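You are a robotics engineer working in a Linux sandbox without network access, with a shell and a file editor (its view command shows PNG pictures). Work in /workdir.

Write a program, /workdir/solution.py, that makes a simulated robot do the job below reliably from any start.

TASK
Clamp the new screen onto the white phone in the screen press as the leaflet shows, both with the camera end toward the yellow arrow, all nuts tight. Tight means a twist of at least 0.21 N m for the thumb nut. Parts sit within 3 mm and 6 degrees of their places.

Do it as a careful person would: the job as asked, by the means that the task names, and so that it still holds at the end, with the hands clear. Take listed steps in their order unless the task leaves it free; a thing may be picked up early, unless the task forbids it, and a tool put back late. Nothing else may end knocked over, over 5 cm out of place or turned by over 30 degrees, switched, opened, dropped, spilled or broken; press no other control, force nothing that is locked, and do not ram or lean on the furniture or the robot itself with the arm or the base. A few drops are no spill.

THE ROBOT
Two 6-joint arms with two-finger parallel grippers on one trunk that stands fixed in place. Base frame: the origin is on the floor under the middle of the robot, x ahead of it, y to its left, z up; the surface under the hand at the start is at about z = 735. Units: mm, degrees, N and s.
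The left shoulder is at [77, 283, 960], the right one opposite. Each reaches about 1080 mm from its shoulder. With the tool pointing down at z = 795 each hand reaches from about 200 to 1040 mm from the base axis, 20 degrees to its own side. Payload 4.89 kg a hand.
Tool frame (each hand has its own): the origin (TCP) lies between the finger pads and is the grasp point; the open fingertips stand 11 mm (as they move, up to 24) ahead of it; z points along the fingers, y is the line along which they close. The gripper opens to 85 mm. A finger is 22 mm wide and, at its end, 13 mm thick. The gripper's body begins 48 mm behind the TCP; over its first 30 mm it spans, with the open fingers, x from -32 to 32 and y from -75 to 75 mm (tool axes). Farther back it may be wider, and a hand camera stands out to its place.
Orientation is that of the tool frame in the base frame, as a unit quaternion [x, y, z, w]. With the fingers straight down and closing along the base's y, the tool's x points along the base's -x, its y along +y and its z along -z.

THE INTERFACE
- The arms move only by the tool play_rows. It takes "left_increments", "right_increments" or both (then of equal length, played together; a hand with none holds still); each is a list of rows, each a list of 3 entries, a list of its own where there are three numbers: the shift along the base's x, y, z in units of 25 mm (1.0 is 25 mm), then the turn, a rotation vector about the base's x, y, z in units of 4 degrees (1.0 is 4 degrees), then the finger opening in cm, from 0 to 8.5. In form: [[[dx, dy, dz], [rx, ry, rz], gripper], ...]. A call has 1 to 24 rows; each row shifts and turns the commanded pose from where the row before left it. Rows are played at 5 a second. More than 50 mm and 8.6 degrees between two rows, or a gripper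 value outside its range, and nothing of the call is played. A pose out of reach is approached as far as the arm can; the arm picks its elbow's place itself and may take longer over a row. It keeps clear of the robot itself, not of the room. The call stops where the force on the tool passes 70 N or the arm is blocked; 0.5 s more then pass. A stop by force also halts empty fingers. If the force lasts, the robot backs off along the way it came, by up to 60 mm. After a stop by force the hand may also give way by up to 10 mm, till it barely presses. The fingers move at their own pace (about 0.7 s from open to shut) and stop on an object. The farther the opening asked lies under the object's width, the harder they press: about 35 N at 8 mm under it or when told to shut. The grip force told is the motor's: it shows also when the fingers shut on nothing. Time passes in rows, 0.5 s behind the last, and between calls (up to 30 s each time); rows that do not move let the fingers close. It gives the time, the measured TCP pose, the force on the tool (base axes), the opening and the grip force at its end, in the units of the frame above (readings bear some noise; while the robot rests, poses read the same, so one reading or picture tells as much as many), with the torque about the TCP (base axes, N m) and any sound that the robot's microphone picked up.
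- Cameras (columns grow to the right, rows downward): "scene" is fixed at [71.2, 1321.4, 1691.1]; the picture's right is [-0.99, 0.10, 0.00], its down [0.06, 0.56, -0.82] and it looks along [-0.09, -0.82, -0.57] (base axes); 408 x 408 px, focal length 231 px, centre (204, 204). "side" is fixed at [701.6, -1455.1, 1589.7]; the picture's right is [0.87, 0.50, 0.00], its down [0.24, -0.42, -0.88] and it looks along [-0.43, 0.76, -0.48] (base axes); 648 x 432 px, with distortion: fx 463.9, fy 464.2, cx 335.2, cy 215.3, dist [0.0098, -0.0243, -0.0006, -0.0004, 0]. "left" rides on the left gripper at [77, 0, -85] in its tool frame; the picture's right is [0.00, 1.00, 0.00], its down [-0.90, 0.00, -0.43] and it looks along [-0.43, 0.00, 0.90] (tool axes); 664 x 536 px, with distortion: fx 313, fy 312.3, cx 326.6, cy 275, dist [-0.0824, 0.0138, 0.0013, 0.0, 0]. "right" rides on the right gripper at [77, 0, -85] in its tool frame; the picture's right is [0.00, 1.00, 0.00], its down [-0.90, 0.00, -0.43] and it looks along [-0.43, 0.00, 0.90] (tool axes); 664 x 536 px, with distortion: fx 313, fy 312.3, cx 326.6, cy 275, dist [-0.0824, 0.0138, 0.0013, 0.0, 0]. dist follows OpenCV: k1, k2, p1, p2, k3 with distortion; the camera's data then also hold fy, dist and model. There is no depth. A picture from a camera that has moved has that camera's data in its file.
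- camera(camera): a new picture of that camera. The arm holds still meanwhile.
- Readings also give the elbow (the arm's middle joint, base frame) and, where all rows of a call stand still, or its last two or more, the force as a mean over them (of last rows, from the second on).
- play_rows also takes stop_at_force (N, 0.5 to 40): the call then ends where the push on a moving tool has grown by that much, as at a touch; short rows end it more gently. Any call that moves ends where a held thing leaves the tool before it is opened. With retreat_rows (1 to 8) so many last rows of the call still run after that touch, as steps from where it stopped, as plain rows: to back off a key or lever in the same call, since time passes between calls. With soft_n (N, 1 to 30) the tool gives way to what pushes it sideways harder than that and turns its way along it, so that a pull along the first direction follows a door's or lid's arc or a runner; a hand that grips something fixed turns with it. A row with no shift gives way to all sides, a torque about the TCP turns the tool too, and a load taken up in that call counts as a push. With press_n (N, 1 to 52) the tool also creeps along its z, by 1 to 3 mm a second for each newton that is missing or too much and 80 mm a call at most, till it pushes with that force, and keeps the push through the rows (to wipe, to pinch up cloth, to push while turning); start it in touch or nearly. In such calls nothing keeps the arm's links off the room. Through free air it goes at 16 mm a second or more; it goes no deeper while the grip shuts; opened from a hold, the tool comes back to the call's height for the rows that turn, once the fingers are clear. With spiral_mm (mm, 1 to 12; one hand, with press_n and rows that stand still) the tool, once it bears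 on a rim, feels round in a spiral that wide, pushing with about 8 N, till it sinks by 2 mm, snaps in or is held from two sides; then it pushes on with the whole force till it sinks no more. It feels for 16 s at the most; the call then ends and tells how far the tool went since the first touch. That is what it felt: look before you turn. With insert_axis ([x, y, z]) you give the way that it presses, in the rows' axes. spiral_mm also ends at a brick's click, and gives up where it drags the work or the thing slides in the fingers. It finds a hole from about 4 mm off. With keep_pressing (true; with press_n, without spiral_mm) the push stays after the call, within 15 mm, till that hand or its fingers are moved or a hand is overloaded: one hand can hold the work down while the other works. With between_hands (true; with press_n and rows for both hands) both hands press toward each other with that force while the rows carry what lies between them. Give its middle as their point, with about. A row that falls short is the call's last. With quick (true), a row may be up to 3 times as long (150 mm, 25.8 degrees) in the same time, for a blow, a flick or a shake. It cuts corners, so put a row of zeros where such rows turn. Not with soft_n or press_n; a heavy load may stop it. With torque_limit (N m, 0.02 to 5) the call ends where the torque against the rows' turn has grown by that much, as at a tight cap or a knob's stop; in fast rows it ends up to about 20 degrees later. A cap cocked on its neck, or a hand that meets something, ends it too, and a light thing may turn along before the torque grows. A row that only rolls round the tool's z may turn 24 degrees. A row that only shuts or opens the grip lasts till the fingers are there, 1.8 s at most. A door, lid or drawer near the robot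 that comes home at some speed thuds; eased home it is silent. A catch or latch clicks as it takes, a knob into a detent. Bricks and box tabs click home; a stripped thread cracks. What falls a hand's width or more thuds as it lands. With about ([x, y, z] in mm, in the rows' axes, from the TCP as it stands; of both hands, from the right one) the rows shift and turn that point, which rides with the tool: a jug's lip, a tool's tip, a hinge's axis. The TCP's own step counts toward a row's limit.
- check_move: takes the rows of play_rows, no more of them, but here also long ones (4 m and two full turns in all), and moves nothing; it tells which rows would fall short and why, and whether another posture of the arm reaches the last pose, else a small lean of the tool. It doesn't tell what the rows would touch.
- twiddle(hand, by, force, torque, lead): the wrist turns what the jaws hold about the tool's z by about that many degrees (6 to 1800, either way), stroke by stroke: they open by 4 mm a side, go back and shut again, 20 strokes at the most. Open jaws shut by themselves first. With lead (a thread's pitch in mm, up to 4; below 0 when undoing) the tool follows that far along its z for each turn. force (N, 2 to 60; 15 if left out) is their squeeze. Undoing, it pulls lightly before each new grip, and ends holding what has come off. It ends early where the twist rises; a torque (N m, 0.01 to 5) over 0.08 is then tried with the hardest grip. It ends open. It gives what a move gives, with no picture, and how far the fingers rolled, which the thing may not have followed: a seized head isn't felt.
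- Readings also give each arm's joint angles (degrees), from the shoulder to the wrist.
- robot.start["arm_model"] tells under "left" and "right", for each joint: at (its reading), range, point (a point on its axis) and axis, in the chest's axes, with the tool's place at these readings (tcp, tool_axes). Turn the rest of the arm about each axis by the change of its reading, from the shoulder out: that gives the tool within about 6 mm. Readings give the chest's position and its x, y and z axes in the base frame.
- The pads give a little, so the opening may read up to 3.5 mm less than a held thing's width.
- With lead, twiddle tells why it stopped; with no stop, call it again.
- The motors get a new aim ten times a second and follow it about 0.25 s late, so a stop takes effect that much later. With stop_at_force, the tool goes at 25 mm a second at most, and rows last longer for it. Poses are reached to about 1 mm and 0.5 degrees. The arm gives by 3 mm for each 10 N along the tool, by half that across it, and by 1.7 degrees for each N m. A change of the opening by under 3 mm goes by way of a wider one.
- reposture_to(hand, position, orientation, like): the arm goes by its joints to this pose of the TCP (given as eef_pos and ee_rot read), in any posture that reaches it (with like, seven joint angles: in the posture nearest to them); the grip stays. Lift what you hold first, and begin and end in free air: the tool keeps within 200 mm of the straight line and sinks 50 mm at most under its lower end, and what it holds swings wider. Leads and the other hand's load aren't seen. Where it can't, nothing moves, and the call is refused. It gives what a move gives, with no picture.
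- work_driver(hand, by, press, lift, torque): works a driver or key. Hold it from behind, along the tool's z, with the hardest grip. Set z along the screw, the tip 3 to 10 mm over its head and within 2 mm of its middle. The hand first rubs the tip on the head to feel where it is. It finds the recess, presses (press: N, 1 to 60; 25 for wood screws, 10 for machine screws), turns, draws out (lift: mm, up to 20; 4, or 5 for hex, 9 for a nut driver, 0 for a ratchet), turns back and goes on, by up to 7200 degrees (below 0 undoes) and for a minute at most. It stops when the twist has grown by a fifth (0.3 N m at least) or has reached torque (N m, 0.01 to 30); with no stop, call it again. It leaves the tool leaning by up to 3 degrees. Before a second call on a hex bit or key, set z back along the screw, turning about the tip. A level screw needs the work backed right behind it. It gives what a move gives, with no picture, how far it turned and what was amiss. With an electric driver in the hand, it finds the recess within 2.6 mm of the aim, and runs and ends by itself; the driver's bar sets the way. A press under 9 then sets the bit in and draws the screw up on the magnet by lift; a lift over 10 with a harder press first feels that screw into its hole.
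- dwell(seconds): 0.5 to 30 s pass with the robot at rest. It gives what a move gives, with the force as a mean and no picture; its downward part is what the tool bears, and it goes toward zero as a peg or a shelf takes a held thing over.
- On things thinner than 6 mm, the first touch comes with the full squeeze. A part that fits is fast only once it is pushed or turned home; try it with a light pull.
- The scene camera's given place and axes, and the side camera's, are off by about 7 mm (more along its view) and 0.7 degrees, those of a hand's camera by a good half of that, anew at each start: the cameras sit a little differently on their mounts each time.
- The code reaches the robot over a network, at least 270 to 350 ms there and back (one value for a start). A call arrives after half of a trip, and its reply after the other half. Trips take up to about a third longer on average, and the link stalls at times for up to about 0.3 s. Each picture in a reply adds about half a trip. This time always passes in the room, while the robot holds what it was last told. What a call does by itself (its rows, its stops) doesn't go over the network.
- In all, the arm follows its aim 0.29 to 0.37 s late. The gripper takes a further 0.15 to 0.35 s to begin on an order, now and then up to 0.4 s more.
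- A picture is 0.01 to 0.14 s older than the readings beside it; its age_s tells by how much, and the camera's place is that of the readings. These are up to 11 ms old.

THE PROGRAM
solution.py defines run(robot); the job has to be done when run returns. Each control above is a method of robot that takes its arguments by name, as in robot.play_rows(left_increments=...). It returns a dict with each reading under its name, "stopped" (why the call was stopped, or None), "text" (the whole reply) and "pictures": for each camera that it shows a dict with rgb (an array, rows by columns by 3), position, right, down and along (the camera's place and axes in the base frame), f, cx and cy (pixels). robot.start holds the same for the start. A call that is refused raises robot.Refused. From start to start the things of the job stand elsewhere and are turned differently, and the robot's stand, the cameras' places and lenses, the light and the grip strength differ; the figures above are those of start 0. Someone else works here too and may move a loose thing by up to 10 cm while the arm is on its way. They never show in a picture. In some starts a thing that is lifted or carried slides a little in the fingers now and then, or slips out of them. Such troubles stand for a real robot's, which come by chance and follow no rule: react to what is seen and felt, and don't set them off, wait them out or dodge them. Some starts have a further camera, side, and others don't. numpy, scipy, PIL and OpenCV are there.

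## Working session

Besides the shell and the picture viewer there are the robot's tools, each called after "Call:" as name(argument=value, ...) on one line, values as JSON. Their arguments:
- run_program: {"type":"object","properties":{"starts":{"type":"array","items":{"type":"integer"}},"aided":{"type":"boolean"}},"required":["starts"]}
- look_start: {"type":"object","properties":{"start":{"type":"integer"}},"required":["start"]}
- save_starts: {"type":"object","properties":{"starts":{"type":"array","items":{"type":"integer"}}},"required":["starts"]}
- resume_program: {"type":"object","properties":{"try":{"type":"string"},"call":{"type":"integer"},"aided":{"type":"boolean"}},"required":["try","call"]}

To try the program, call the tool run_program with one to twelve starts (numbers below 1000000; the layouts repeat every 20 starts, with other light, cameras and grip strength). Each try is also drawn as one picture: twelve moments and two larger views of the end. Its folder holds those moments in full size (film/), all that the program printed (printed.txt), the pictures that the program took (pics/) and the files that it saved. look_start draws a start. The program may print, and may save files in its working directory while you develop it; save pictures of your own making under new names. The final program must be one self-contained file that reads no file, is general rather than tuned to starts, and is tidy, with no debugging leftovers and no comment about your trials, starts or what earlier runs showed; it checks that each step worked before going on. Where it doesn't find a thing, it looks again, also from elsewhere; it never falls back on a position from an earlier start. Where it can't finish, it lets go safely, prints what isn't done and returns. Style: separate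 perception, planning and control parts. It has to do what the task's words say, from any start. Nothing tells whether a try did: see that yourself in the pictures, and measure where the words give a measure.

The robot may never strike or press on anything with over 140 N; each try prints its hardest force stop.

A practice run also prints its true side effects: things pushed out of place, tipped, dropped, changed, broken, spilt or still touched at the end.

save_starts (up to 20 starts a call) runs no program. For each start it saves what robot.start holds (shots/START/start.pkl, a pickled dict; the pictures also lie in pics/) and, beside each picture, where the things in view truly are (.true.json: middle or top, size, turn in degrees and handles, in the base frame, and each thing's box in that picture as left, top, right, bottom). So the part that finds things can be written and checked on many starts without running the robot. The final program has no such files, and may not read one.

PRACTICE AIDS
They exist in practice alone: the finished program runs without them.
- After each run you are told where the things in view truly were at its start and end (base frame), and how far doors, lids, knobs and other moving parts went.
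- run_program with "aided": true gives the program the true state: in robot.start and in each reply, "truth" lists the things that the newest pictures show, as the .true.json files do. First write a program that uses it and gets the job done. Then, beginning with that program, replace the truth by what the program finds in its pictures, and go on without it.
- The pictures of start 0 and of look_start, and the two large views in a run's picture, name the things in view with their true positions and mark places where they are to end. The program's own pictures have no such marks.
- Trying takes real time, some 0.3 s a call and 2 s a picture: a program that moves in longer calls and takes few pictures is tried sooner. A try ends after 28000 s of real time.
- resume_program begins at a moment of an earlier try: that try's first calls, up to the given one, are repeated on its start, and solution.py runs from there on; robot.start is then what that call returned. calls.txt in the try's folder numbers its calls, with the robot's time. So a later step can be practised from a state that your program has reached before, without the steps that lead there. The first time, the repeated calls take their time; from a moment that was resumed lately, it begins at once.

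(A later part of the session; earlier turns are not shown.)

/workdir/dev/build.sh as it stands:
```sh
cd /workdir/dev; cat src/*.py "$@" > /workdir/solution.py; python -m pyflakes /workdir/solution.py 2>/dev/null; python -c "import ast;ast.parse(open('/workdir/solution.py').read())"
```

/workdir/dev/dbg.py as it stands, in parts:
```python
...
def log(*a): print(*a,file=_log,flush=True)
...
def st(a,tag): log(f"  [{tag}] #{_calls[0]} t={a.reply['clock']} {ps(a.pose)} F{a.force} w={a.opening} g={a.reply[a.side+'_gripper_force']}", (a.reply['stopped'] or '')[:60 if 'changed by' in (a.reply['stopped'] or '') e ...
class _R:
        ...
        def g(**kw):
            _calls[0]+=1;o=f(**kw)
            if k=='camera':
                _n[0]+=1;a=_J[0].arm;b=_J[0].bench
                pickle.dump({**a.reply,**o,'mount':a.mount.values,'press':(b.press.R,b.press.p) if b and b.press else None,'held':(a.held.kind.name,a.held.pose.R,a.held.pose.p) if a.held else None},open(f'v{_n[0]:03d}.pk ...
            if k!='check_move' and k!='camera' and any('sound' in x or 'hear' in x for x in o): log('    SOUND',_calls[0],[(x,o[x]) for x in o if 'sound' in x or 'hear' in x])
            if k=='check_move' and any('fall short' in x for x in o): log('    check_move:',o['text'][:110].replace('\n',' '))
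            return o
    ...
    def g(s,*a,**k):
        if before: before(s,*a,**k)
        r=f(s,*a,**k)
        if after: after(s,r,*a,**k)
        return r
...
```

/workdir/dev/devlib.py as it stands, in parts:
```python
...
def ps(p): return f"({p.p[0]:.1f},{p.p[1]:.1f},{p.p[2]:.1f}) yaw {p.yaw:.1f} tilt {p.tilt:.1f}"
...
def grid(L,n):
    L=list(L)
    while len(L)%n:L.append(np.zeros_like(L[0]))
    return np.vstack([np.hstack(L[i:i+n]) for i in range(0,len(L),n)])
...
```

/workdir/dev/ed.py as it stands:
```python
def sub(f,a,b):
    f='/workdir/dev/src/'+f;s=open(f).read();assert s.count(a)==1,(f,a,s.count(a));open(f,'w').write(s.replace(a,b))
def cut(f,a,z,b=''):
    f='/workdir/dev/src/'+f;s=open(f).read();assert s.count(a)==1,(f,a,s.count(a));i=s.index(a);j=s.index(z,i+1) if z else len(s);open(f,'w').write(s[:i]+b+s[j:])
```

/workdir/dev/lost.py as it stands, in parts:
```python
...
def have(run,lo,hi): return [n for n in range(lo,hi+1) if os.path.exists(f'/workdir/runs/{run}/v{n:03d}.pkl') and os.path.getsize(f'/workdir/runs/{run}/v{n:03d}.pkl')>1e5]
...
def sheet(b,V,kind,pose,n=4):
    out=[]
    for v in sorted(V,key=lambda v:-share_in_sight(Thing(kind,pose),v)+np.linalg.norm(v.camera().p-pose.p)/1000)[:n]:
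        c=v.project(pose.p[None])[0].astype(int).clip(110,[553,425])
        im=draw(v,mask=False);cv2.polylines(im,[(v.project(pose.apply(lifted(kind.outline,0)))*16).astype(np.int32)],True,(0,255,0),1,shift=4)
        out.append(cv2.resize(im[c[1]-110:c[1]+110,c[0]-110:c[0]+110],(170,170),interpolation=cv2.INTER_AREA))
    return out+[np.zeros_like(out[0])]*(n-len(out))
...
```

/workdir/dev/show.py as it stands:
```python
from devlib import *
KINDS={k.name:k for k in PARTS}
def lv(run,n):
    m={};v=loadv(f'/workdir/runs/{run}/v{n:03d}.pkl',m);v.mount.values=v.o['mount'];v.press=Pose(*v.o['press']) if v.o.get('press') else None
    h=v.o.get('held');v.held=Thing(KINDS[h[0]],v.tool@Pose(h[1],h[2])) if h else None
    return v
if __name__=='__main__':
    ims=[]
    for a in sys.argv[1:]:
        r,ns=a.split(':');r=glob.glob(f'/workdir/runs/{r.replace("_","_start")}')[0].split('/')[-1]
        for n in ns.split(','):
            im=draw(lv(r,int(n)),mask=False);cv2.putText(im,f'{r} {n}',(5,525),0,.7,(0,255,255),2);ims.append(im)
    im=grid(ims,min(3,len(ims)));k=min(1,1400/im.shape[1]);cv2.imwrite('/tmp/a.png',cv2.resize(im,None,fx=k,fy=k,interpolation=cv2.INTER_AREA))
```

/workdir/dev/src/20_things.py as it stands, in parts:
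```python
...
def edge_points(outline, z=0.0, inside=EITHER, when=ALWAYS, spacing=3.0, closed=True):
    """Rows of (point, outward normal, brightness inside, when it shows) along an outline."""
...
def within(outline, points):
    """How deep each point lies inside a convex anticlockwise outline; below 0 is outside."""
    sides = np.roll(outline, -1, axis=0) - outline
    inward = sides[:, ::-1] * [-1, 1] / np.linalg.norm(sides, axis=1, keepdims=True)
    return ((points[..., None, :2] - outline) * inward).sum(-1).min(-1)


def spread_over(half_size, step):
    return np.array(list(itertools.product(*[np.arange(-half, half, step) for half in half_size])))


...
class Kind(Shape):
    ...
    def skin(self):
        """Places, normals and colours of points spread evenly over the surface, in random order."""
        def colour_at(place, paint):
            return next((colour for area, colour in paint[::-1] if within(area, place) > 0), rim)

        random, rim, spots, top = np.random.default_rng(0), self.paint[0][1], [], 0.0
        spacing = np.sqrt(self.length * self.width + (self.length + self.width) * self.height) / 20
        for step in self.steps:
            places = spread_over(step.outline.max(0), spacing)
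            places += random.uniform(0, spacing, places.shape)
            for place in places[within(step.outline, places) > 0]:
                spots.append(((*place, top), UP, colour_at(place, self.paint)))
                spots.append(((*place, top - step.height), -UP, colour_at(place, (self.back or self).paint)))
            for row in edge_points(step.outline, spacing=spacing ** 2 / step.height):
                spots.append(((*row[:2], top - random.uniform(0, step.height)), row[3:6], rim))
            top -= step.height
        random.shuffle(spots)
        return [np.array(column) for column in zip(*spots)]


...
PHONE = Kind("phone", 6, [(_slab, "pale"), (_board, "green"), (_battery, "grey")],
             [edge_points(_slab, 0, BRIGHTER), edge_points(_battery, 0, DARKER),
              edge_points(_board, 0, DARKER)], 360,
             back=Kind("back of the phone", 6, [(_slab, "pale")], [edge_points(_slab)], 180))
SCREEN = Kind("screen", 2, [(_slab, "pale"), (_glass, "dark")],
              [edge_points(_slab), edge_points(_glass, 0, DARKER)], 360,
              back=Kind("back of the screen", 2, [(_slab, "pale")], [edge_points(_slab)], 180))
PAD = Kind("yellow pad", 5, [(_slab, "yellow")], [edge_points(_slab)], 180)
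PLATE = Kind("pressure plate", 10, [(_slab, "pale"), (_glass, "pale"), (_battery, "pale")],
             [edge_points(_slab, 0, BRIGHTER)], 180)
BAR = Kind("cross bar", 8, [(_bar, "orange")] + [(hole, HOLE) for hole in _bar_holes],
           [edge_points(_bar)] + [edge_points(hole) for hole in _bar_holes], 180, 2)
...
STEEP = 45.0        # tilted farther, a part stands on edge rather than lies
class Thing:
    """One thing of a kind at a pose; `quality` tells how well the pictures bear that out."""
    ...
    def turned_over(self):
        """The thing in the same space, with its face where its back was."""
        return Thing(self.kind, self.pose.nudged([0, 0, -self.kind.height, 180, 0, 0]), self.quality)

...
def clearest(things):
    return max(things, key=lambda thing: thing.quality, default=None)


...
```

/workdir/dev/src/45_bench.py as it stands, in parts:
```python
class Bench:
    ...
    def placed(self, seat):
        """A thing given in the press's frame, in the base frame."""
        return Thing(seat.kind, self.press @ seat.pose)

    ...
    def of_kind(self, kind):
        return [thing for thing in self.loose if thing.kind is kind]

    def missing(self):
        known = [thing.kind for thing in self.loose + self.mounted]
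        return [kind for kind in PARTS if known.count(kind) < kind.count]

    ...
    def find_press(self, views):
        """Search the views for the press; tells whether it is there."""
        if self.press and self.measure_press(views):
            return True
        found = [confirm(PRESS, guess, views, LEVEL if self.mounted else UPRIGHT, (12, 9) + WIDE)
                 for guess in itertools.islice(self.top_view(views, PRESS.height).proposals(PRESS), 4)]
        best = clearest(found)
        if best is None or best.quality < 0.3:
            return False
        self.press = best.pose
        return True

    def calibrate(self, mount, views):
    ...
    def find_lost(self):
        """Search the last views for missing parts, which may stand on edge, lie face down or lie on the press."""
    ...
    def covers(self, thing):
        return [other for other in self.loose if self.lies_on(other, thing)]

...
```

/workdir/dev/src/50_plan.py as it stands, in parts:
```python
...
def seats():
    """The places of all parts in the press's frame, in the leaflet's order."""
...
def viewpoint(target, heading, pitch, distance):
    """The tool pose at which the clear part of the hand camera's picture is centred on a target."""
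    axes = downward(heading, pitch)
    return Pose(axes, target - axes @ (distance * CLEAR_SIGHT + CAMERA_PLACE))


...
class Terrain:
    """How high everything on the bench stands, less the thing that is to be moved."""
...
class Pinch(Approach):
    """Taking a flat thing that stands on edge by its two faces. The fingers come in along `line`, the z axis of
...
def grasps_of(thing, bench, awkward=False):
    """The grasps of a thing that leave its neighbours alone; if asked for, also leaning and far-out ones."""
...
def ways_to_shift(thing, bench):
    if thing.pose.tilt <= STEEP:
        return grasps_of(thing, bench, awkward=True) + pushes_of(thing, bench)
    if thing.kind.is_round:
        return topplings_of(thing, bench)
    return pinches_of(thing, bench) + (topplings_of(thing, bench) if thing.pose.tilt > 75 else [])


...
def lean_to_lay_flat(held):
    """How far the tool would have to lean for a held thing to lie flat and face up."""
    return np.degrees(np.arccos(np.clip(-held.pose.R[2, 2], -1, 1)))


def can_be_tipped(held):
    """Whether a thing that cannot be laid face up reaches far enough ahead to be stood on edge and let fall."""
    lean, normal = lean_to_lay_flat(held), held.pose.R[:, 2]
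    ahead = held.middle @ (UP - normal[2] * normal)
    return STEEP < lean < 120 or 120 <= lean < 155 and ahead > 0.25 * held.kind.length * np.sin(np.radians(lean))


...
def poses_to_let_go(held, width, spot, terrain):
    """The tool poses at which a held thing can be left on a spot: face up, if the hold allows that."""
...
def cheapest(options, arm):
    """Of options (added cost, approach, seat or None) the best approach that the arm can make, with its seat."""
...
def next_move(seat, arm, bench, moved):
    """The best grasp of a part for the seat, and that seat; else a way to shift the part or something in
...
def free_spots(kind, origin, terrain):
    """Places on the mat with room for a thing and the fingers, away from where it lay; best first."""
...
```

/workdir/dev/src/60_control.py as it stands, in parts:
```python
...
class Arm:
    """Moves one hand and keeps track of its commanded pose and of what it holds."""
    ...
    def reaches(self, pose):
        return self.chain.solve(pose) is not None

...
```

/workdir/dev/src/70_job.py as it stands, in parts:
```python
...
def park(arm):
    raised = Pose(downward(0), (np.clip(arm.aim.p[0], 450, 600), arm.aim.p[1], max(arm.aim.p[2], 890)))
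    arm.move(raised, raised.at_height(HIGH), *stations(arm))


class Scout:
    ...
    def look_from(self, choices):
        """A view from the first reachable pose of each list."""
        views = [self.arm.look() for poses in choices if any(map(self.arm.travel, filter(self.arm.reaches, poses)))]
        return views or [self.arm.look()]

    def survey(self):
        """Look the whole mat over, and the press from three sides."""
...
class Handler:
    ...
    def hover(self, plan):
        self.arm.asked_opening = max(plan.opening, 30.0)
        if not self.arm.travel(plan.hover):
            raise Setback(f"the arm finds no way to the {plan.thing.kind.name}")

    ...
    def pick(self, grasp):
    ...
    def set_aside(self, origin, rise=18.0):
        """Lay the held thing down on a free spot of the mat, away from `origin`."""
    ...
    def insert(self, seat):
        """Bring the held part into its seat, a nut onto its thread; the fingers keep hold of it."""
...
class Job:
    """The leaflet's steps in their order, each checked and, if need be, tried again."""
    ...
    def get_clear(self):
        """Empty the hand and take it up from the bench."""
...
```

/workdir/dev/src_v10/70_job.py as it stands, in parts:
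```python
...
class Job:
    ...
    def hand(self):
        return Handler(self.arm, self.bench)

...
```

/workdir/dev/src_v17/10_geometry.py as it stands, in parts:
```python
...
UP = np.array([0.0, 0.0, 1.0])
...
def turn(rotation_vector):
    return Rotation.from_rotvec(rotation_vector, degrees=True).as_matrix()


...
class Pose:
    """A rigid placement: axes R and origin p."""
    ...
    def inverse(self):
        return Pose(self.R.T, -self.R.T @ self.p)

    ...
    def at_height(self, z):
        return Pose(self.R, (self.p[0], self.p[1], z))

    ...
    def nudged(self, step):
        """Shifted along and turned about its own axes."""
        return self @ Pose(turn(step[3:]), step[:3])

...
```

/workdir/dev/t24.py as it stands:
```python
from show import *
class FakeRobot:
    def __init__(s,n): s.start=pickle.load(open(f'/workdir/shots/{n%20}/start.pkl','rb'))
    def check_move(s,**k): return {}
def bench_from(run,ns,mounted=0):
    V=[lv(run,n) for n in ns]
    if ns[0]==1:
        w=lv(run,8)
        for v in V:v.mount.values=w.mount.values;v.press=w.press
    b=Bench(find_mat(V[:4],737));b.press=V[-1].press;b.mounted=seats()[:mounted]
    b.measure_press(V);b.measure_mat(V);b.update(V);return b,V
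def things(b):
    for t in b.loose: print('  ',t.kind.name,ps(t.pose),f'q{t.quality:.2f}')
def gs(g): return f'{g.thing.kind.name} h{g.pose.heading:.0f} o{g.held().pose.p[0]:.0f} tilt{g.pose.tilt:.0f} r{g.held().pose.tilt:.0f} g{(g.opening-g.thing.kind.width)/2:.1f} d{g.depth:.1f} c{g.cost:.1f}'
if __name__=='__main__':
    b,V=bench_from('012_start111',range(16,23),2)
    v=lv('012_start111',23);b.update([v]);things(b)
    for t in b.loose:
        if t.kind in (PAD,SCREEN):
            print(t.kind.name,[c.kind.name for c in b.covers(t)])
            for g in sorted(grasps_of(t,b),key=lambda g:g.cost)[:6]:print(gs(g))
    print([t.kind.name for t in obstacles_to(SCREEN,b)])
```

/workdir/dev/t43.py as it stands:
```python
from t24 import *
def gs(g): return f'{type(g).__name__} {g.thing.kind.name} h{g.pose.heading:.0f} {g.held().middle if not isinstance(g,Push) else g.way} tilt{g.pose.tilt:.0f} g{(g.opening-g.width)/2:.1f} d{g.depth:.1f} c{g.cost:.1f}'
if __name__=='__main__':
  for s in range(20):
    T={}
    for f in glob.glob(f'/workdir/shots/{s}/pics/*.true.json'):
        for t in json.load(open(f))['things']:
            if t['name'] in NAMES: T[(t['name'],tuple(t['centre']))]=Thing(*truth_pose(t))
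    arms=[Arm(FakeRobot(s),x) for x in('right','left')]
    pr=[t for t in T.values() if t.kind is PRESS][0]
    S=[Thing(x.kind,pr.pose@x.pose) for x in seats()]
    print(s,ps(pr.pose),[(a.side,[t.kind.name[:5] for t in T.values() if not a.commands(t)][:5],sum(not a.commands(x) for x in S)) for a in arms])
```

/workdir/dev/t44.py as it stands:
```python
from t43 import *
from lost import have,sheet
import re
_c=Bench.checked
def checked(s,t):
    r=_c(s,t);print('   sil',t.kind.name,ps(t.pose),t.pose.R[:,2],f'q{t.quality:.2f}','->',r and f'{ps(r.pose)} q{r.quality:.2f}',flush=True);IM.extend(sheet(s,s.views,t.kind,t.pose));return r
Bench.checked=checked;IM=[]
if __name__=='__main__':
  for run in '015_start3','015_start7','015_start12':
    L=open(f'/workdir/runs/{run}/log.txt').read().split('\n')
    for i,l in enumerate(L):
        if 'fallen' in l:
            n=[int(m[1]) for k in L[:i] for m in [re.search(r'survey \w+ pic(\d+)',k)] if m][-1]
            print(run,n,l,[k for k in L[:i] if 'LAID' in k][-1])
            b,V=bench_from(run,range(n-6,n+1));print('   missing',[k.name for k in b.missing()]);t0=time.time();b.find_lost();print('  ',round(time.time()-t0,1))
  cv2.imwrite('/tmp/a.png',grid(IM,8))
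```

```bash
cd /workdir/dev; python - <<'EOF'
import sys; sys.path.insert(0,'/workdir/dev')
from ed import *
cut('20_things.py','''        random, rim, spots, top =''','''        random.shuffle(spots)''','''        def is_buried(point):
            return any(0 < top - point[2] < step.height and within(step.outline, point) > 0 for step, top in steps)

        random, rim, spots = np.random.default_rng(0), self.paint[0][1], []
        steps = list(zip(self.steps, np.cumsum([0] + [-step.height for step in self.steps])))
        spacing = np.sqrt(self.length * self.width + (self.length + self.width) * self.height) / 20
        for step, top in steps:
            places = spread_over(step.outline.max(0), spacing)
            places += random.uniform(0, spacing, places.shape)
            for place in places[within(step.outline, places) > 0]:
                spots.append(((*place, top), UP, colour_at(place, self.paint)))
                spots.append(((*place, top - step.height), -UP, colour_at(place, (self.back or self).paint)))
            for row in edge_points(step.outline, spacing=spacing ** 2 / step.height):
                spots.append(((*row[:2], top - random.uniform(0, step.height)), row[3:6], rim))
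        spots = [(place, normal, colour) for place, normal, colour in spots if not is_buried(place + 0.1 * normal)]
''')
EOF
python t44.py | grep "sil" | grep -v "bar\|screen"
cat > t48.py <<'EOF'
from t43 import *
from lost import have
def plan(b,arm,seat):
    t0=time.time();g,s=next_move(b.placed(seat),arm,b,[])
    if g is None: return print('   no plan',[len(ways_to_shift(t,b)) for t in b.of_kind(seat.kind)])
    print('  ->',gs(g),bool(s),f'{time.time()-t0:.1f}s')
    if not s and not isinstance(g,Push):
        held=g.held();b.loose.remove(g.thing);T=Terrain(b);n=[]
        for spot in free_spots(held.kind,g.thing.pose,T):
            P=poses_to_let_go(held,g.width,spot,T);n.append([f'{p.tilt:.0f}/{p.p[2]-b.level:.0f}/{int(arm.reaches(p))}' for p in P])
        print('     lean',round(lean_to_lay_flat(held)),can_be_tipped(held),n);b.loose.append(g.thing)
if __name__=='__main__':
  for run,lo,hi,m in ('017_start5',95,124,0),('017_start7',120,130,3),('017_start11',101,119,5),('017_start9',77,81,5),('018_start129',20,26,2),('016_start126',13,19,1),('016_start114',22,28,3):
    ns=[n for n in have(run,lo,hi) if lv(run,n).o[list(lv(run,n).o['pictures'])[0]+'_grip_width']>80][:8]
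    b,V=bench_from(run,ns,m);seat=seats()[m];side=list(V[0].o['pictures'])[0]
    b.find_lost();print(run,[k.name for k in b.missing()],[(ps(b.press.inverse()@t.pose),round(t.quality,2),t.is_face_down) for t in b.of_kind(seat.kind)])
    arm=Arm(FakeRobot(int(run.split('start')[1])),side);arm.aim=arm.aim.at_height(860);plan(b,arm,seat)
  b,V=bench_from('018_start123',range(1,8));arm=Arm(FakeRobot(3),'left')
  for k in 1,2,4:
    t=b.of_kind(seats()[k].kind)[0];b.loose.remove(t);b.loose.append(Thing(t.kind,t.turned_over().pose,.75));print(t.kind.name);plan(b,arm,seats()[k])
EOF
python t48.py
```

```text
   sil buffer (450.5,-117.3,746.8) yaw 96.6 tilt 89.3 [0.99 0.16 0.01] q0.51 -> (450.5,-117.3,746.8) yaw 96.6 tilt 89.3 q0.60
   sil thumb nut (471.0,-165.5,749.8) yaw 81.6 tilt 78.2 [ 0.97 -0.15 -0.2 ] q0.62 -> (471.0,-165.5,749.8) yaw 81.6 tilt 78.2 q0.60
   sil buffer (525.6,10.0,738.4) yaw -22.8 tilt 6.6 [ 0.11  0.04 -0.99] q1.00 -> None
   sil buffer (366.0,197.1,737.4) yaw -30.7 tilt 5.6 [-0.02 -0.1  -1.  ] q0.53 -> None
   sil thumb nut (399.7,-209.1,751.7) yaw 138.8 tilt 76.9 [0.96 0.14 0.23] q0.57 -> (399.7,-209.1,751.7) yaw 138.8 tilt 76.9 q0.60
   sil thumb nut (410.1,-144.2,749.5) yaw -114.4 tilt 79.5 [ 0.91 -0.38 -0.18] q0.67 -> (410.1,-144.2,749.5) yaw -114.4 tilt 79.5 q0.60
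017_start5 ['buffer', 'thumb nut'] [('(31.1,25.1,40.1) yaw -163.9 tilt 57.4', 0.6, np.False_)]
  -> Pinch red bed h16 [-30.     0.    39.44] tilt38 g10.0 d14.0 c10.5 False 12.3s
     lean 90 True [['45/50/1'], ['45/50/1'], ['45/50/1'], ['45/50/1'], [], ['45/50/1'], ['45/50/1'], ['45/50/1'], ['45/50/1'], ['45/50/1'], ['45/50/1', '45/50/1'], ['45/50/1', '45/50/1']]
017_start7 ['pressure plate'] [('(46.7,61.0,23.9) yaw -40.2 tilt 66.3', 0.6, np.False_)]
  -> Grasp cross bar h-29 [ 0.    0.   20.81] tilt0 g6.0 d7.5 c0.6 False 4.0s
     lean 0 False [[], ['0/25/1', '0/25/1', '0/25/1', '0/25/1'], ['0/25/1', '0/25/1', '0/25/1', '0/25/1'], ['0/25/1', '0/25/1', '0/25/1', '0/25/1'], ['0/25/1', '0/25/1', '0/25/1', '0/25/1'], ['0/25/1', '0/25/1', '0/25/1', '0/25/1'], ['0/25/1', '0/25/1', '0/25/1', '0/25/1'], ['0/25/1', '0/25/1', '0/25/1', '0/25/1'], ['0/25/1', '0/25/1', '0/25/1', '0/25/1'], ['0/25/1', '0/25/1', '0/25/1', '0/25/1'], ['0/25/1', '0/25/1', '0/25/1', '0/25/1'], ['0/25/1', '0/25/0', '0/25/0', '0/25/1']]
017_start11 ['cross bar', 'buffer'] [('(62.7,65.5,16.7) yaw 75.5 tilt 82.0', 0.6, np.False_)]
  -> Push cross bar h92 [-27.99  -0.75  -0.  ] tilt0 g0.0 d7.0 c3.8 False 0.4s
017_start9 [] [('(-10.2,235.8,-6.0) yaw 175.1 tilt 0.2', np.float64(0.96), np.False_), ('(18.9,47.3,20.2) yaw 106.9 tilt 29.6', np.float64(0.6), np.False_)]
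  -> Grasp cross bar h-73 [-20.     0.    21.05] tilt30 g6.0 d7.3 c7.2 True 0.4s
018_start129 [] [('(0.2,-5.4,19.1) yaw 0.0 tilt 12.4', np.float64(0.96), np.False_)]
  -> Grasp screen h-0 [ 0.    0.   12.68] tilt0 g6.0 d1.6 c5.9 True 1.1s
016_start126 ['cross bar'] [('(83.3,-8.7,19.4) yaw -4.2 tilt 31.8', np.float64(0.97), np.False_)]
  -> Grasp phone h-1 [24.   -0.   17.01] tilt32 g6.0 d5.4 c3.3 False 5.6s
     lean 0 False [['0/20/1', '0/20/1'], ['0/20/1', '0/20/1'], ['0/20/1', '0/20/1'], ['0/20/1', '0/20/0'], ['0/20/1'], ['0/20/1', '0/20/1'], ['0/20/1', '0/20/1'], ['0/20/1'], ['0/20/1'], ['0/20/1', '0/20/1'], ['0/20/1', '0/20/1'], ['0/20/1', '0/20/1']]
016_start114 [] [('(0.8,9.5,23.5) yaw 0.3 tilt 11.8', np.float64(0.98), np.False_)]
  -> Grasp yellow pad h3 [ 0.   -0.   11.71] tilt0 g6.0 d4.3 c4.9 True 1.2s
phone
  -> Grasp phone h-180 [20.96  0.   33.29] tilt23 g6.0 d5.5 c8.5 False 18.6s
     lean 150 True [['70/93/0'], ['70/93/0'], ['70/93/0', '70/93/1'], ['70/93/1', '70/93/1'], ['70/93/1', '70/93/1'], ['70/93/1', '70/93/1'], ['70/93/0', '70/93/0'], ['70/93/0', '70/93/0'], ['70/93/1', '70/93/0'], ['70/93/0', '70/93/0'], ['70/93/0', '70/93/0'], ['70/93/1', '70/93/0']]
screen
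  -> Grasp yellow pad h12 [ 0.    0.   17.46] tilt0 g6.0 d4.5 c1.0 False 22.3s
     lean 0 False [['0/20/1', '0/20/1', '0/20/1', '0/20/1'], ['0/20/1', '0/20/1', '0/20/1', '0/20/1'], ['0/20/1', '0/20/1', '0/20/1', '0/20/1'], ['0/20/1', '0/20/1', '0/20/1', '0/20/1'], ['0/20/1', '0/20/1', '0/20/1', '0/20/1'], ['0/20/1', '0/20/1', '0/20/1', '0/20/1'], ['0/20/1', '0/20/1', '0/20/1', '0/20/1'], ['0/20/0', '0/20/1', '0/20/1', '0/20/0'], ['0/20/1', '0/20/1', '0/20/1', '0/20/1'], ['0/20/1', '0/20/1', '0/20/1', '0/20/1'], [], []]
pressure plate
  -> Grasp pressure plate h97 [21.96 -0.   31.56] tilt28 g6.0 d9.5 c8.3 False 17.1s
     lean 150 True [['70/93/0'], ['70/93/0'], ['70/93/0', '70/93/1'], ['70/93/1', '70/93/1'], ['70/93/1', '70/93/1'], ['70/93/1', '70/93/1'], ['70/93/0', '70/93/0'], ['70/93/0', '70/93/0'], ['70/93/1', '70/93/0'], ['70/93/0', '70/93/0'], ['70/93/0', '70/93/0'], ['70/93/1', '70/93/0']]
```

```bash
cd /workdir/dev; cat > t49.py <<'EOF'
from t48 import *
from lost import sheet
run,lo,hi,m='017_start7',120,130,3
ns=[n for n in have(run,lo,hi) if lv(run,n).o[list(lv(run,n).o['pictures'])[0]+'_grip_width']>80][:8]
b,V=bench_from(run,ns,m);b.find_lost();things(b);t=b.of_kind(PAD)[0];print([c.kind.name for c in b.covers(t)],t.pose.R[:,2])
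T=Terrain(b,t)
for angle, offset, side in itertools.product(range(0, 360, 30), (0, 30, -30), (90,)):
    line = Pose(t.pose.R @ turn(angle * UP) @ turn([side, 0, 0]), t.middle)
    if line.R[2, 2] < 0 and line.tilt < 55:
        p=Pinch(t, T, line.nudged([offset, 0, 0, 0, 0, 0]));print(angle,offset,gs(p),p.holds)
cv2.imwrite('/tmp/a.png',cv2.resize(grid(sheet(b,V,PAD,t.pose),4),None,fx=1.5,fy=1.5))
EOF
python t49.py
```

```text
   cross bar (382.6,216.7,744.9) yaw 6.5 tilt 0.5 q1.00
   thumb nut (297.4,-221.2,750.9) yaw 4.1 tilt 0.2 q1.00
   thumb nut (416.2,-141.2,750.9) yaw -10.8 tilt 1.1 q1.00
   thumb nut (343.8,-151.3,750.9) yaw -9.3 tilt 0.6 q0.99
   buffer (431.7,154.9,748.9) yaw 0.1 tilt 0.8 q0.96
   buffer (262.9,48.9,748.9) yaw 0.2 tilt 0.9 q0.96
   buffer (394.8,-191.8,748.9) yaw 0.2 tilt 1.4 q0.93
   buffer (487.9,242.1,748.9) yaw 0.1 tilt 0.5 q0.92
   thumb nut (633.9,-91.2,750.9) yaw -8.4 tilt 1.5 q0.92
   cross bar (342.8,133.3,744.9) yaw 150.6 tilt 2.3 q0.91
   yellow pad (423.6,61.3,774.9) yaw -40.2 tilt 66.3 q0.60
['cross bar'] [0.53 0.75 0.4 ]
150 0 Pinch yellow pad h-55 [ 0.   -0.   66.38] tilt47 g10.0 d-8.9 c21.5 False
150 30 Pinch yellow pad h-55 [-30.    -0.    60.44] tilt47 g10.0 d14.0 c12.2 True
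150 -30 Pinch yellow pad h-55 [30.   -0.   47.17] tilt47 g10.0 d-6.7 c22.4 False
180 0 Pinch yellow pad h-40 [-0.   -0.   71.18] tilt26 g10.0 d-18.7 c23.2 False
180 30 Pinch yellow pad h-40 [-30.    -0.    46.57] tilt26 g10.0 d5.9 c14.0 False
180 -30 Pinch yellow pad h-40 [30.   -0.   39.44] tilt26 g10.0 d14.0 c9.4 True
210 0 Pinch yellow pad h-28 [-0.   -0.   70.44] tilt29 g10.0 d-13.0 c20.7 False
210 30 Pinch yellow pad h-28 [-30.     0.    26.44] tilt29 g10.0 d14.0 c9.7 True
210 -30 Pinch yellow pad h-28 [30.   -0.   60.44] tilt29 g10.0 d14.0 c9.7 True
240 0 Pinch yellow pad h-11 [ 0.   -0.   67.44] tilt52 g10.0 d14.0 c9.0 True
240 30 Pinch yellow pad h-11 [-30.    -0.    35.07] tilt52 g10.0 d-4.6 c23.3 False
240 -30 Pinch yellow pad h-11 [30.   -0.   64.44] tilt52 g10.0 d14.0 c12.0 True
```

View /tmp/a.png

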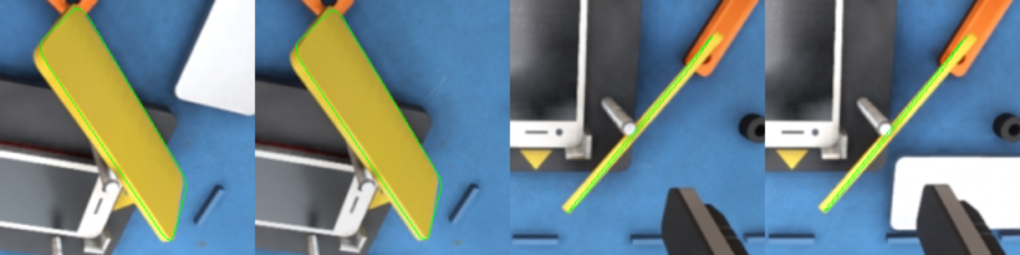

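```bash
cd /workdir/dev; python - <<'EOF'
import sys; sys.path.insert(0,'/workdir/dev')
from ed import *
sub('45_bench.py','''            return False
        shown = share_shown_over''','''            return False
        if max(upper.pose.tilt, lower.pose.tilt) > STEEP:
            return upper.pose.tilt > lower.pose.tilt
        shown = share_shown_over''')
EOF
cat > exp5.py <<'EOF'

def _flip(job,kind):
    b,arm=job.bench,job.arm
    t=clearest(b.of_kind(kind));b.loose.remove(t);t=Thing(kind,t.turned_over().pose,.75);b.loose.append(t)
    plan,_=cheapest([(0,p,None) for p in grasps_of(t,b,True) if can_be_tipped(p.held())],arm)
    job.hand.hover(plan);job.hand.pick(plan);job.hand.set_aside(t.pose);st(arm,'tipped')
    p=b.loose.pop().middle*[1,1,0]+[0,0,740]
    job.scout.look_from([[viewpoint(p,h,0,230) for h in(0,40,-40)]]);log('BACK',kind.name,'pic',_n[0])
    job.scout.survey()
def _jobrun(job):
    park(job.idle);job.scout.survey()
    for kind in ((PHONE,SCREEN) if job.arm.side=='left' else (BAR,PLATE,PAD)):
        try:_flip(job,kind)
        except Setback: job.get_clear();job.scout.survey()
Job.run=_jobrun
EOF
bash build.sh dbg.py exp5.py
```

```text
(no output)
```

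Call:
run_program(starts=[3,5])

```text
start 3: the program ran to its end; ended at 345 s after 155 calls; force stops 0; side effects: none; picture: runs/019_start3/film.png
truly, at the start (base frame, mm): screen press base middle [382.0, 18.0, 774.0], turned -93.0 degrees; red rubber bed middle [469.0, 204.0, 744.0], turned 155.0 degrees; white phone body middle [607.0, 87.0, 745.0], turned 90.0 degrees; new screen middle [555.0, 0.0, 745.0], turned -90.0 degrees; yellow rubber pad middle [589.0, -78.0, 746.0], turned -78.0 degrees; pressure plate middle [617.0, -241.0, 745.0], turned 4.0 degrees; cross bar middle [323.0, 243.0, 741.0], turned 45.0 degrees; cross bar middle [375.0, 163.0, 741.0], turned -90.0 degrees; rubber buffer middle [367.0, 125.0, 743.0], turned -111.0 degrees; rubber buffer middle [515.0, -154.0, 743.0], turned 54.0 degrees; rubber buffer middle [509.0, 57.0, 743.0], turned -73.0 degrees; thumb nut middle [367.0, -165.0, 744.0], turned 30.0 degrees; thumb nut middle [427.0, -237.0, 744.0], turned 45.0 degrees; thumb nut middle [388.0, -92.0, 744.0], turned 83.0 degrees; thumb nut middle [310.0, -204.0, 744.0], turned -124.0 degrees; address label middle [423.0, -335.0, 810.0], turned -90.0 degrees
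truly, at the end (base frame, mm): screen press base middle [382.0, 18.0, 774.0], turned -93.0 degrees; red rubber bed middle [469.0, 204.0, 744.0], turned 155.0 degrees; white phone body middle [607.0, 87.0, 745.0], turned 90.0 degrees; new screen middle [555.0, 0.0, 745.0], turned -90.0 degrees; yellow rubber pad middle [581.0, -180.0, 745.0], turned 177.0 degrees; pressure plate middle [458.0, -191.0, 746.0], turned 63.0 degrees; cross bar middle [463.0, -82.0, 741.0], turned -30.0 degrees; cross bar middle [375.0, 163.0, 741.0], turned -90.0 degrees; rubber buffer middle [367.0, 125.0, 743.0], turned -111.0 degrees; rubber buffer middle [515.0, -154.0, 743.0], turned 54.0 degrees; rubber buffer middle [509.0, 57.0, 743.0], turned -73.0 degrees; thumb nut middle [367.0, -165.0, 744.0], turned 30.0 degrees; thumb nut middle [427.0, -237.0, 744.0], turned 45.0 degrees; thumb nut middle [388.0, -92.0, 744.0], turned 83.0 degrees; thumb nut middle [310.0, -204.0, 744.0], turned -124.0 degrees; brown mailer right front ear middle [322.0, -772.0, 738.0], turned to -0.0 degrees (shut 90.0, open 0.0)
truly, parts that move: brown mailer right front ear turns from 90 (shut) to 0 (open) degrees: -0 at the start, -0 to -0 on the way, -0 at the end
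The screen is clamped onto the phone and all four nuts are tight.

start 5: the program ran to its end; ended at 355 s after 154 calls; force stops 0; side effects: none; picture: runs/019_start5/film.png
truly, at the start (base frame, mm): screen press base middle [377.0, -50.0, 774.0], turned -90.0 degrees; red rubber bed middle [555.0, 130.0, 747.0], turned -90.0 degrees; white phone body middle [554.0, 44.0, 747.0], turned -98.0 degrees; new screen middle [555.0, -50.0, 745.0], turned -90.0 degrees; yellow rubber pad middle [601.0, -73.0, 748.0], turned -87.0 degrees; pressure plate middle [638.0, -252.0, 742.0], turned -164.0 degrees; cross bar middle [348.0, 200.0, 741.0], turned 140.0 degrees; cross bar middle [407.0, 83.0, 741.0], turned 79.0 degrees; rubber buffer middle [353.0, -184.0, 743.0], turned -3.0 degrees; rubber buffer middle [439.0, 197.0, 743.0], turned -142.0 degrees; thumb nut middle [434.0, -198.0, 744.0], turned -112.0 degrees; thumb nut middle [307.0, -219.0, 744.0], turned 173.0 degrees; thumb nut middle [370.0, -240.0, 744.0], turned 155.0 degrees; thumb nut middle [508.0, -116.0, 744.0], turned 87.0 degrees; address label middle [423.0, -385.0, 810.0], turned -90.0 degrees; label feeder middle [466.0, -385.0, 772.0], turned -90.0 degrees
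truly, at the end (base frame, mm): screen press base middle [377.0, -50.0, 774.0], turned -90.0 degrees; red rubber bed middle [555.0, 130.0, 747.0], turned -90.0 degrees; white phone body middle [554.0, 44.0, 747.0], turned -98.0 degrees; new screen middle [555.0, -50.0, 745.0], turned -90.0 degrees; yellow rubber pad middle [481.0, -224.0, 739.0], turned 180.0 degrees; pressure plate middle [399.0, 71.0, 742.0], turned 89.0 degrees; cross bar middle [348.0, 200.0, 741.0], turned 140.0 degrees; cross bar middle [431.0, 133.0, 741.0], turned -105.0 degrees; rubber buffer middle [353.0, -184.0, 743.0], turned -3.0 degrees; rubber buffer middle [439.0, 197.0, 743.0], turned -142.0 degrees; thumb nut middle [434.0, -198.0, 744.0], turned -112.0 degrees; thumb nut middle [307.0, -219.0, 744.0], turned 173.0 degrees; thumb nut middle [370.0, -240.0, 744.0], turned 155.0 degrees; thumb nut middle [508.0, -116.0, 744.0], turned 87.0 degrees; brown mailer right front ear middle [321.0, -822.0, 738.0], turned to -0.0 degrees (shut 90.0, open 0.0); mended green phone middle [350.0, -1010.0, 743.0], turned -90.0 degrees
truly, parts that move: brown mailer right front ear turns from 90 (shut) to 0 (open) degrees: -0 at the start, -0 to -0 on the way, -0 at the end
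The screen is clamped onto the phone and all four nuts are tight.
```

```bash
cd /workdir/dev; for s in 3 5; do grep -v "^      " ../runs/019_start$s/log.txt | cut -c1-210; done; python show.py 019_3:$(grep BACK ../runs/019_start3/log.txt | awk '{print $NF}' | paste -sd,) 019_5:$(grep BACK ../runs/019_start5/log.txt | awk '{print $NF}' | paste -sd,)
```

```text
ARM right
  survey right pic7 press (382.4,18.1,751.0) y-3.0 t0.0 mount [-0.95  0.02  7.45  0.06  0.14  0.09] unexpl 0
  hover pic8 cross bar (323.0,242.7,737.0) y134.9 t0.1 h-45 tilt30 Grasp c9.2
  Grasp cross bar (323.0,242.7,737.0) y134.9 t0.1 q0.75 h-45 [11.88 -0.   37.86] tilt30 open32 depth6.2 cost9.2
    settle n=0 [ 0.4   0.04 -1.11]
  [down dz=[-0.1   0.45 -0.05]] #30 t=68.3 (344.0,222.2,763.8) y135.2 t30.2 F[ 0.1 -0.2 -0.2] w=31.9 g=0.1  
  [picked] #32 t=72.1 (343.9,222.0,772.9) y135.2 t30.0 F[ 0.5  0.4 -0.6] w=20.2 g=36.1  
  [  touch4 left 3.7] #38 t=90.2 (449.1,-105.6,818.9) y60.6 t70.1 F[ 0.2 -1.1  0. ] w=20.2 g=36.1 stopped in row 2 (right hand): the force on the tool changed 
  set aside (433.4,-133.0,794.7) y-120.2 t79.9
  [tipped] #41 t=97.2 (477.7,-56.9,884.9) y60.6 t70.1 F[1.  0.  0.4] w=44.7 g=0.1  
BACK cross bar pic 8
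  silhouette cross bar (85.9,-95.1,-5.7) y63.8 t0.9 down=False q0.71 -> (462.7,-81.5,744.3) y60.3 t0.1 down=False q0.97
  survey right pic15 press (382.4,18.2,751.0) y-3.0 t0.0 mount [-0.95  0.02  7.45  0.06  0.14  0.09] unexpl 0
  hover pic16 pressure plate (616.3,-240.5,738.8) y93.6 t6.0 h97 tilt29 Grasp c8.8
  Grasp pressure plate (616.3,-240.5,738.8) y93.6 t6.0 q0.75 h97 [19.27  0.   36.22] tilt29 open70 depth9.1 cost8.8
  [down dz=[ 0.08  0.31 -0.24]] #74 t=169.3 (616.0,-206.4,761.9) y-83.2 t28.1 F[ 0.  -0.6 -0.7] w=70.6 g=0.1  
  [picked] #76 t=173.0 (616.0,-205.8,772.0) y-83.0 t28.5 F[-0.3 -0.2 -2.7] w=58.2 g=38.1  
  [  touch4 left 4.7] #82 t=188.2 (428.0,-170.8,831.2) y-30.3 t70.2 F[-0.5  1.   0.6] w=58.2 g=37.6 stopped in row 3 (right hand): the force on the tool changed 
  set aside (404.0,-156.9,800.5) y-29.8 t79.8
  [tipped] #85 t=195.2 (476.5,-198.1,896.3) y-29.9 t69.7 F[ 0.1 -0.4 -0.9] w=83.5 g=0.1  
BACK pressure plate pic 16
  survey right pic23 press (382.5,18.3,751.0) y-3.0 t0.0 mount [-0.95  0.02  7.45  0.06  0.14  0.09] unexpl 0
  hover pic24 yellow pad (589.0,-77.7,743.5) y12.1 t0.3 h-168 tilt30 Grasp c8.7
  Grasp yellow pad (589.0,-77.7,743.5) y12.1 t0.3 q0.75 h-168 [19.46  0.   35.89] tilt30 open70 depth4.5 cost8.7
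  [down dz=[ 0.39 -0.2  -0.17]] #118 t=261.9 (555.2,-84.8,765.2) y12.3 t30.0 F[ 0.9 -0.4  0.3] w=70.3 g=0.1  
  [picked] #120 t=266.4 (555.1,-84.6,774.7) y11.9 t29.9 F[-0.6  0.   0.5] w=57.9 g=42.7  
  [  touch4 left 4.8] #126 t=282.2 (586.4,-152.7,830.0) y-89.2 t70.1 F[-0.9  0.2  1.7] w=57.9 g=43.3 stopped in row 3 (right hand): the force on the tool changed 
  set aside (586.4,-125.3,799.7) y89.2 t79.9
  [tipped] #129 t=289.4 (585.9,-209.5,895.2) y-89.2 t70.1 F[-0.1 -0.7 -0.3] w=83.6 g=0.0  
BACK yellow pad pic 24
  survey right pic31 press (382.3,18.3,750.9) y-3.0 t0.0 mount [-0.95  0.02  7.45  0.06  0.14  0.09] unexpl 0
END 155 31 344.9
ARM right
  silhouette screen (178.7,0.5,-5.6) y0.9 t1.4 down=False q0.54 -> None
  survey right pic7 press (377.0,-49.9,750.6) y-0.0 t0.0 mount [ 4.   -2.02  3.84 -0.27 -0.05 -0.74] unexpl 4101
  hover pic8 cross bar (407.2,83.1,736.6) y169.2 t0.3 h-11 tilt30 Grasp c9.2
  Grasp cross bar (407.2,83.1,736.6) y169.2 t0.3 q0.75 h-11 [11.88  0.   37.86] tilt30 open32 depth6.2 cost9.2
  [down dz=[-0.03  0.59  0.25]] #31 t=73.8 (435.9,78.2,763.2) y169.0 t30.1 F[-0.3  0.   0. ] w=31.8 g=0.0  
  [picked] #33 t=77.4 (436.7,77.7,773.1) y169.4 t30.0 F[ 0.1  0.2 -0.5] w=20.0 g=16.5  
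  set aside (374.2,148.6,794.9) y163.8 t79.6
  [tipped] #41 t=100.2 (458.7,125.2,883.9) y-14.5 t70.4 F[ 1.  -0.6 -0.6] w=45.1 g=0.0  
BACK cross bar pic 8
  silhouette screen (177.9,0.1,-4.0) y0.7 t2.0 down=False q0.54 -> None
  survey right pic15 press (377.0,-49.9,750.6) y-0.0 t0.0 mount [ 4.   -2.02  3.84 -0.27 -0.05 -0.74] unexpl 4029
  hover pic16 pressure plate (637.5,-252.4,736.6) y106.0 t0.1 h-74 tilt30 Grasp c11.2
  Grasp pressure plate (637.5,-252.4,736.6) y106.0 t0.1 q0.75 h-74 [33.32  0.   43.89] tilt30 open70 depth9.5 cost11.2
  [down dz=[ 0.19 -0.47  0.15]] #73 t=172.0 (651.0,-301.1,757.9) y106.2 t30.0 F[0.3 0.1 0.3] w=69.9 g=0.1  
  [picked] #75 t=175.6 (651.6,-301.4,768.3) y106.0 t30.0 F[ 0.4  0.5 -1.6] w=58.1 g=17.8  
  [  touch4 left 4.6] #82 t=198.9 (364.3,72.6,846.1) y-1.3 t70.3 F[ 0.3 -1.   0.6] w=58.1 g=18.4 stopped in row 3 (right hand): the force on the tool changed 
  set aside (334.3,72.5,800.1) y-178.3 t79.7
  [tipped] #85 t=205.7 (420.1,72.4,910.9) y-0.5 t69.9 F[ 0.4 -0.3  0. ] w=83.6 g=0.0  
BACK pressure plate pic 16
  silhouette screen (178.1,0.8,-5.0) y0.5 t1.5 down=False q0.56 -> None
  survey right pic23 press (377.1,-49.8,750.6) y-0.0 t0.0 mount [ 4.   -2.02  3.84 -0.27 -0.05 -0.74] unexpl 4025
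  hover pic24 yellow pad (600.9,-73.0,745.4) y2.6 t0.1 h3 tilt30 Grasp c11.9
  Grasp yellow pad (600.9,-73.0,745.4) y2.6 t0.1 q0.75 h3 [19.46  0.   35.89] tilt30 open70 depth4.5 cost11.9
  [down dz=[-0.61 -0.28  0.5 ]] #117 t=273.8 (636.0,-71.7,764.2) y-177.3 t29.5 F[0.1 0.9 0.5] w=71.0 g=0.2  
  [picked] #119 t=277.4 (635.9,-71.9,775.8) y-177.8 t29.9 F[0.3 0.3 0.5] w=57.8 g=17.7  
  [  touch4 left 4.9] #125 t=295.9 (480.9,-261.7,830.6) y90.7 t70.0 F[-0.6  0.2  1.5] w=57.8 g=18.1 stopped in row 3 (right hand): the force on the tool changed 
  set aside (480.9,-287.8,799.4) y89.0 t80.0
  [tipped] #128 t=302.9 (481.2,-206.0,896.5) y88.9 t70.0 F[ 0.6 -0.5 -0.1] w=83.3 g=0.1  
BACK yellow pad pic 24
  survey right pic31 press (377.1,-49.8,750.6) y-0.1 t0.0 mount [ 4.   -2.02  3.84 -0.27 -0.05 -0.74] unexpl 0
END 154 31 354.4
```

View /tmp/a.png

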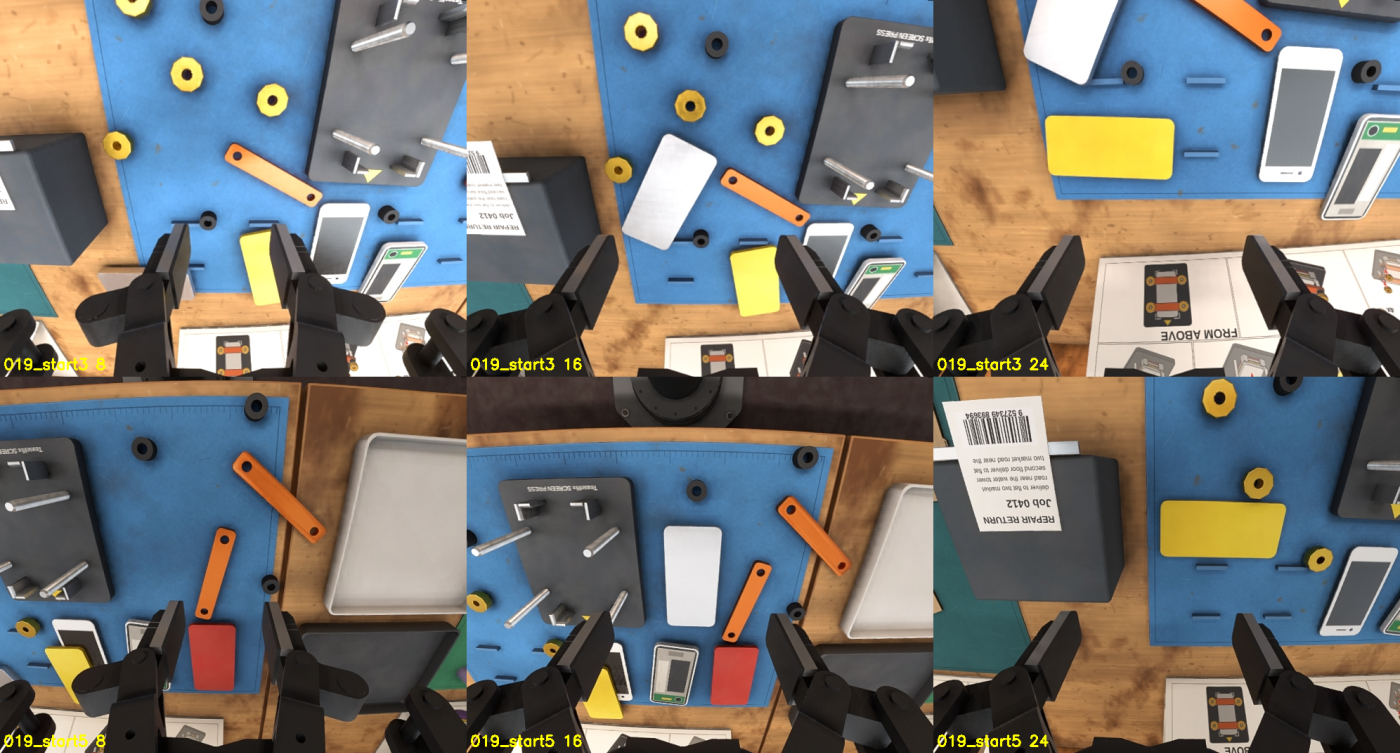

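```bash
cd /workdir/dev; sed -i "s/((PHONE,SCREEN) if job.arm.side=='left' else (BAR,PLATE,PAD))/(PHONE,SCREEN)/" exp5.py; bash build.sh dbg.py exp5.py
```

```text
(no output)
```

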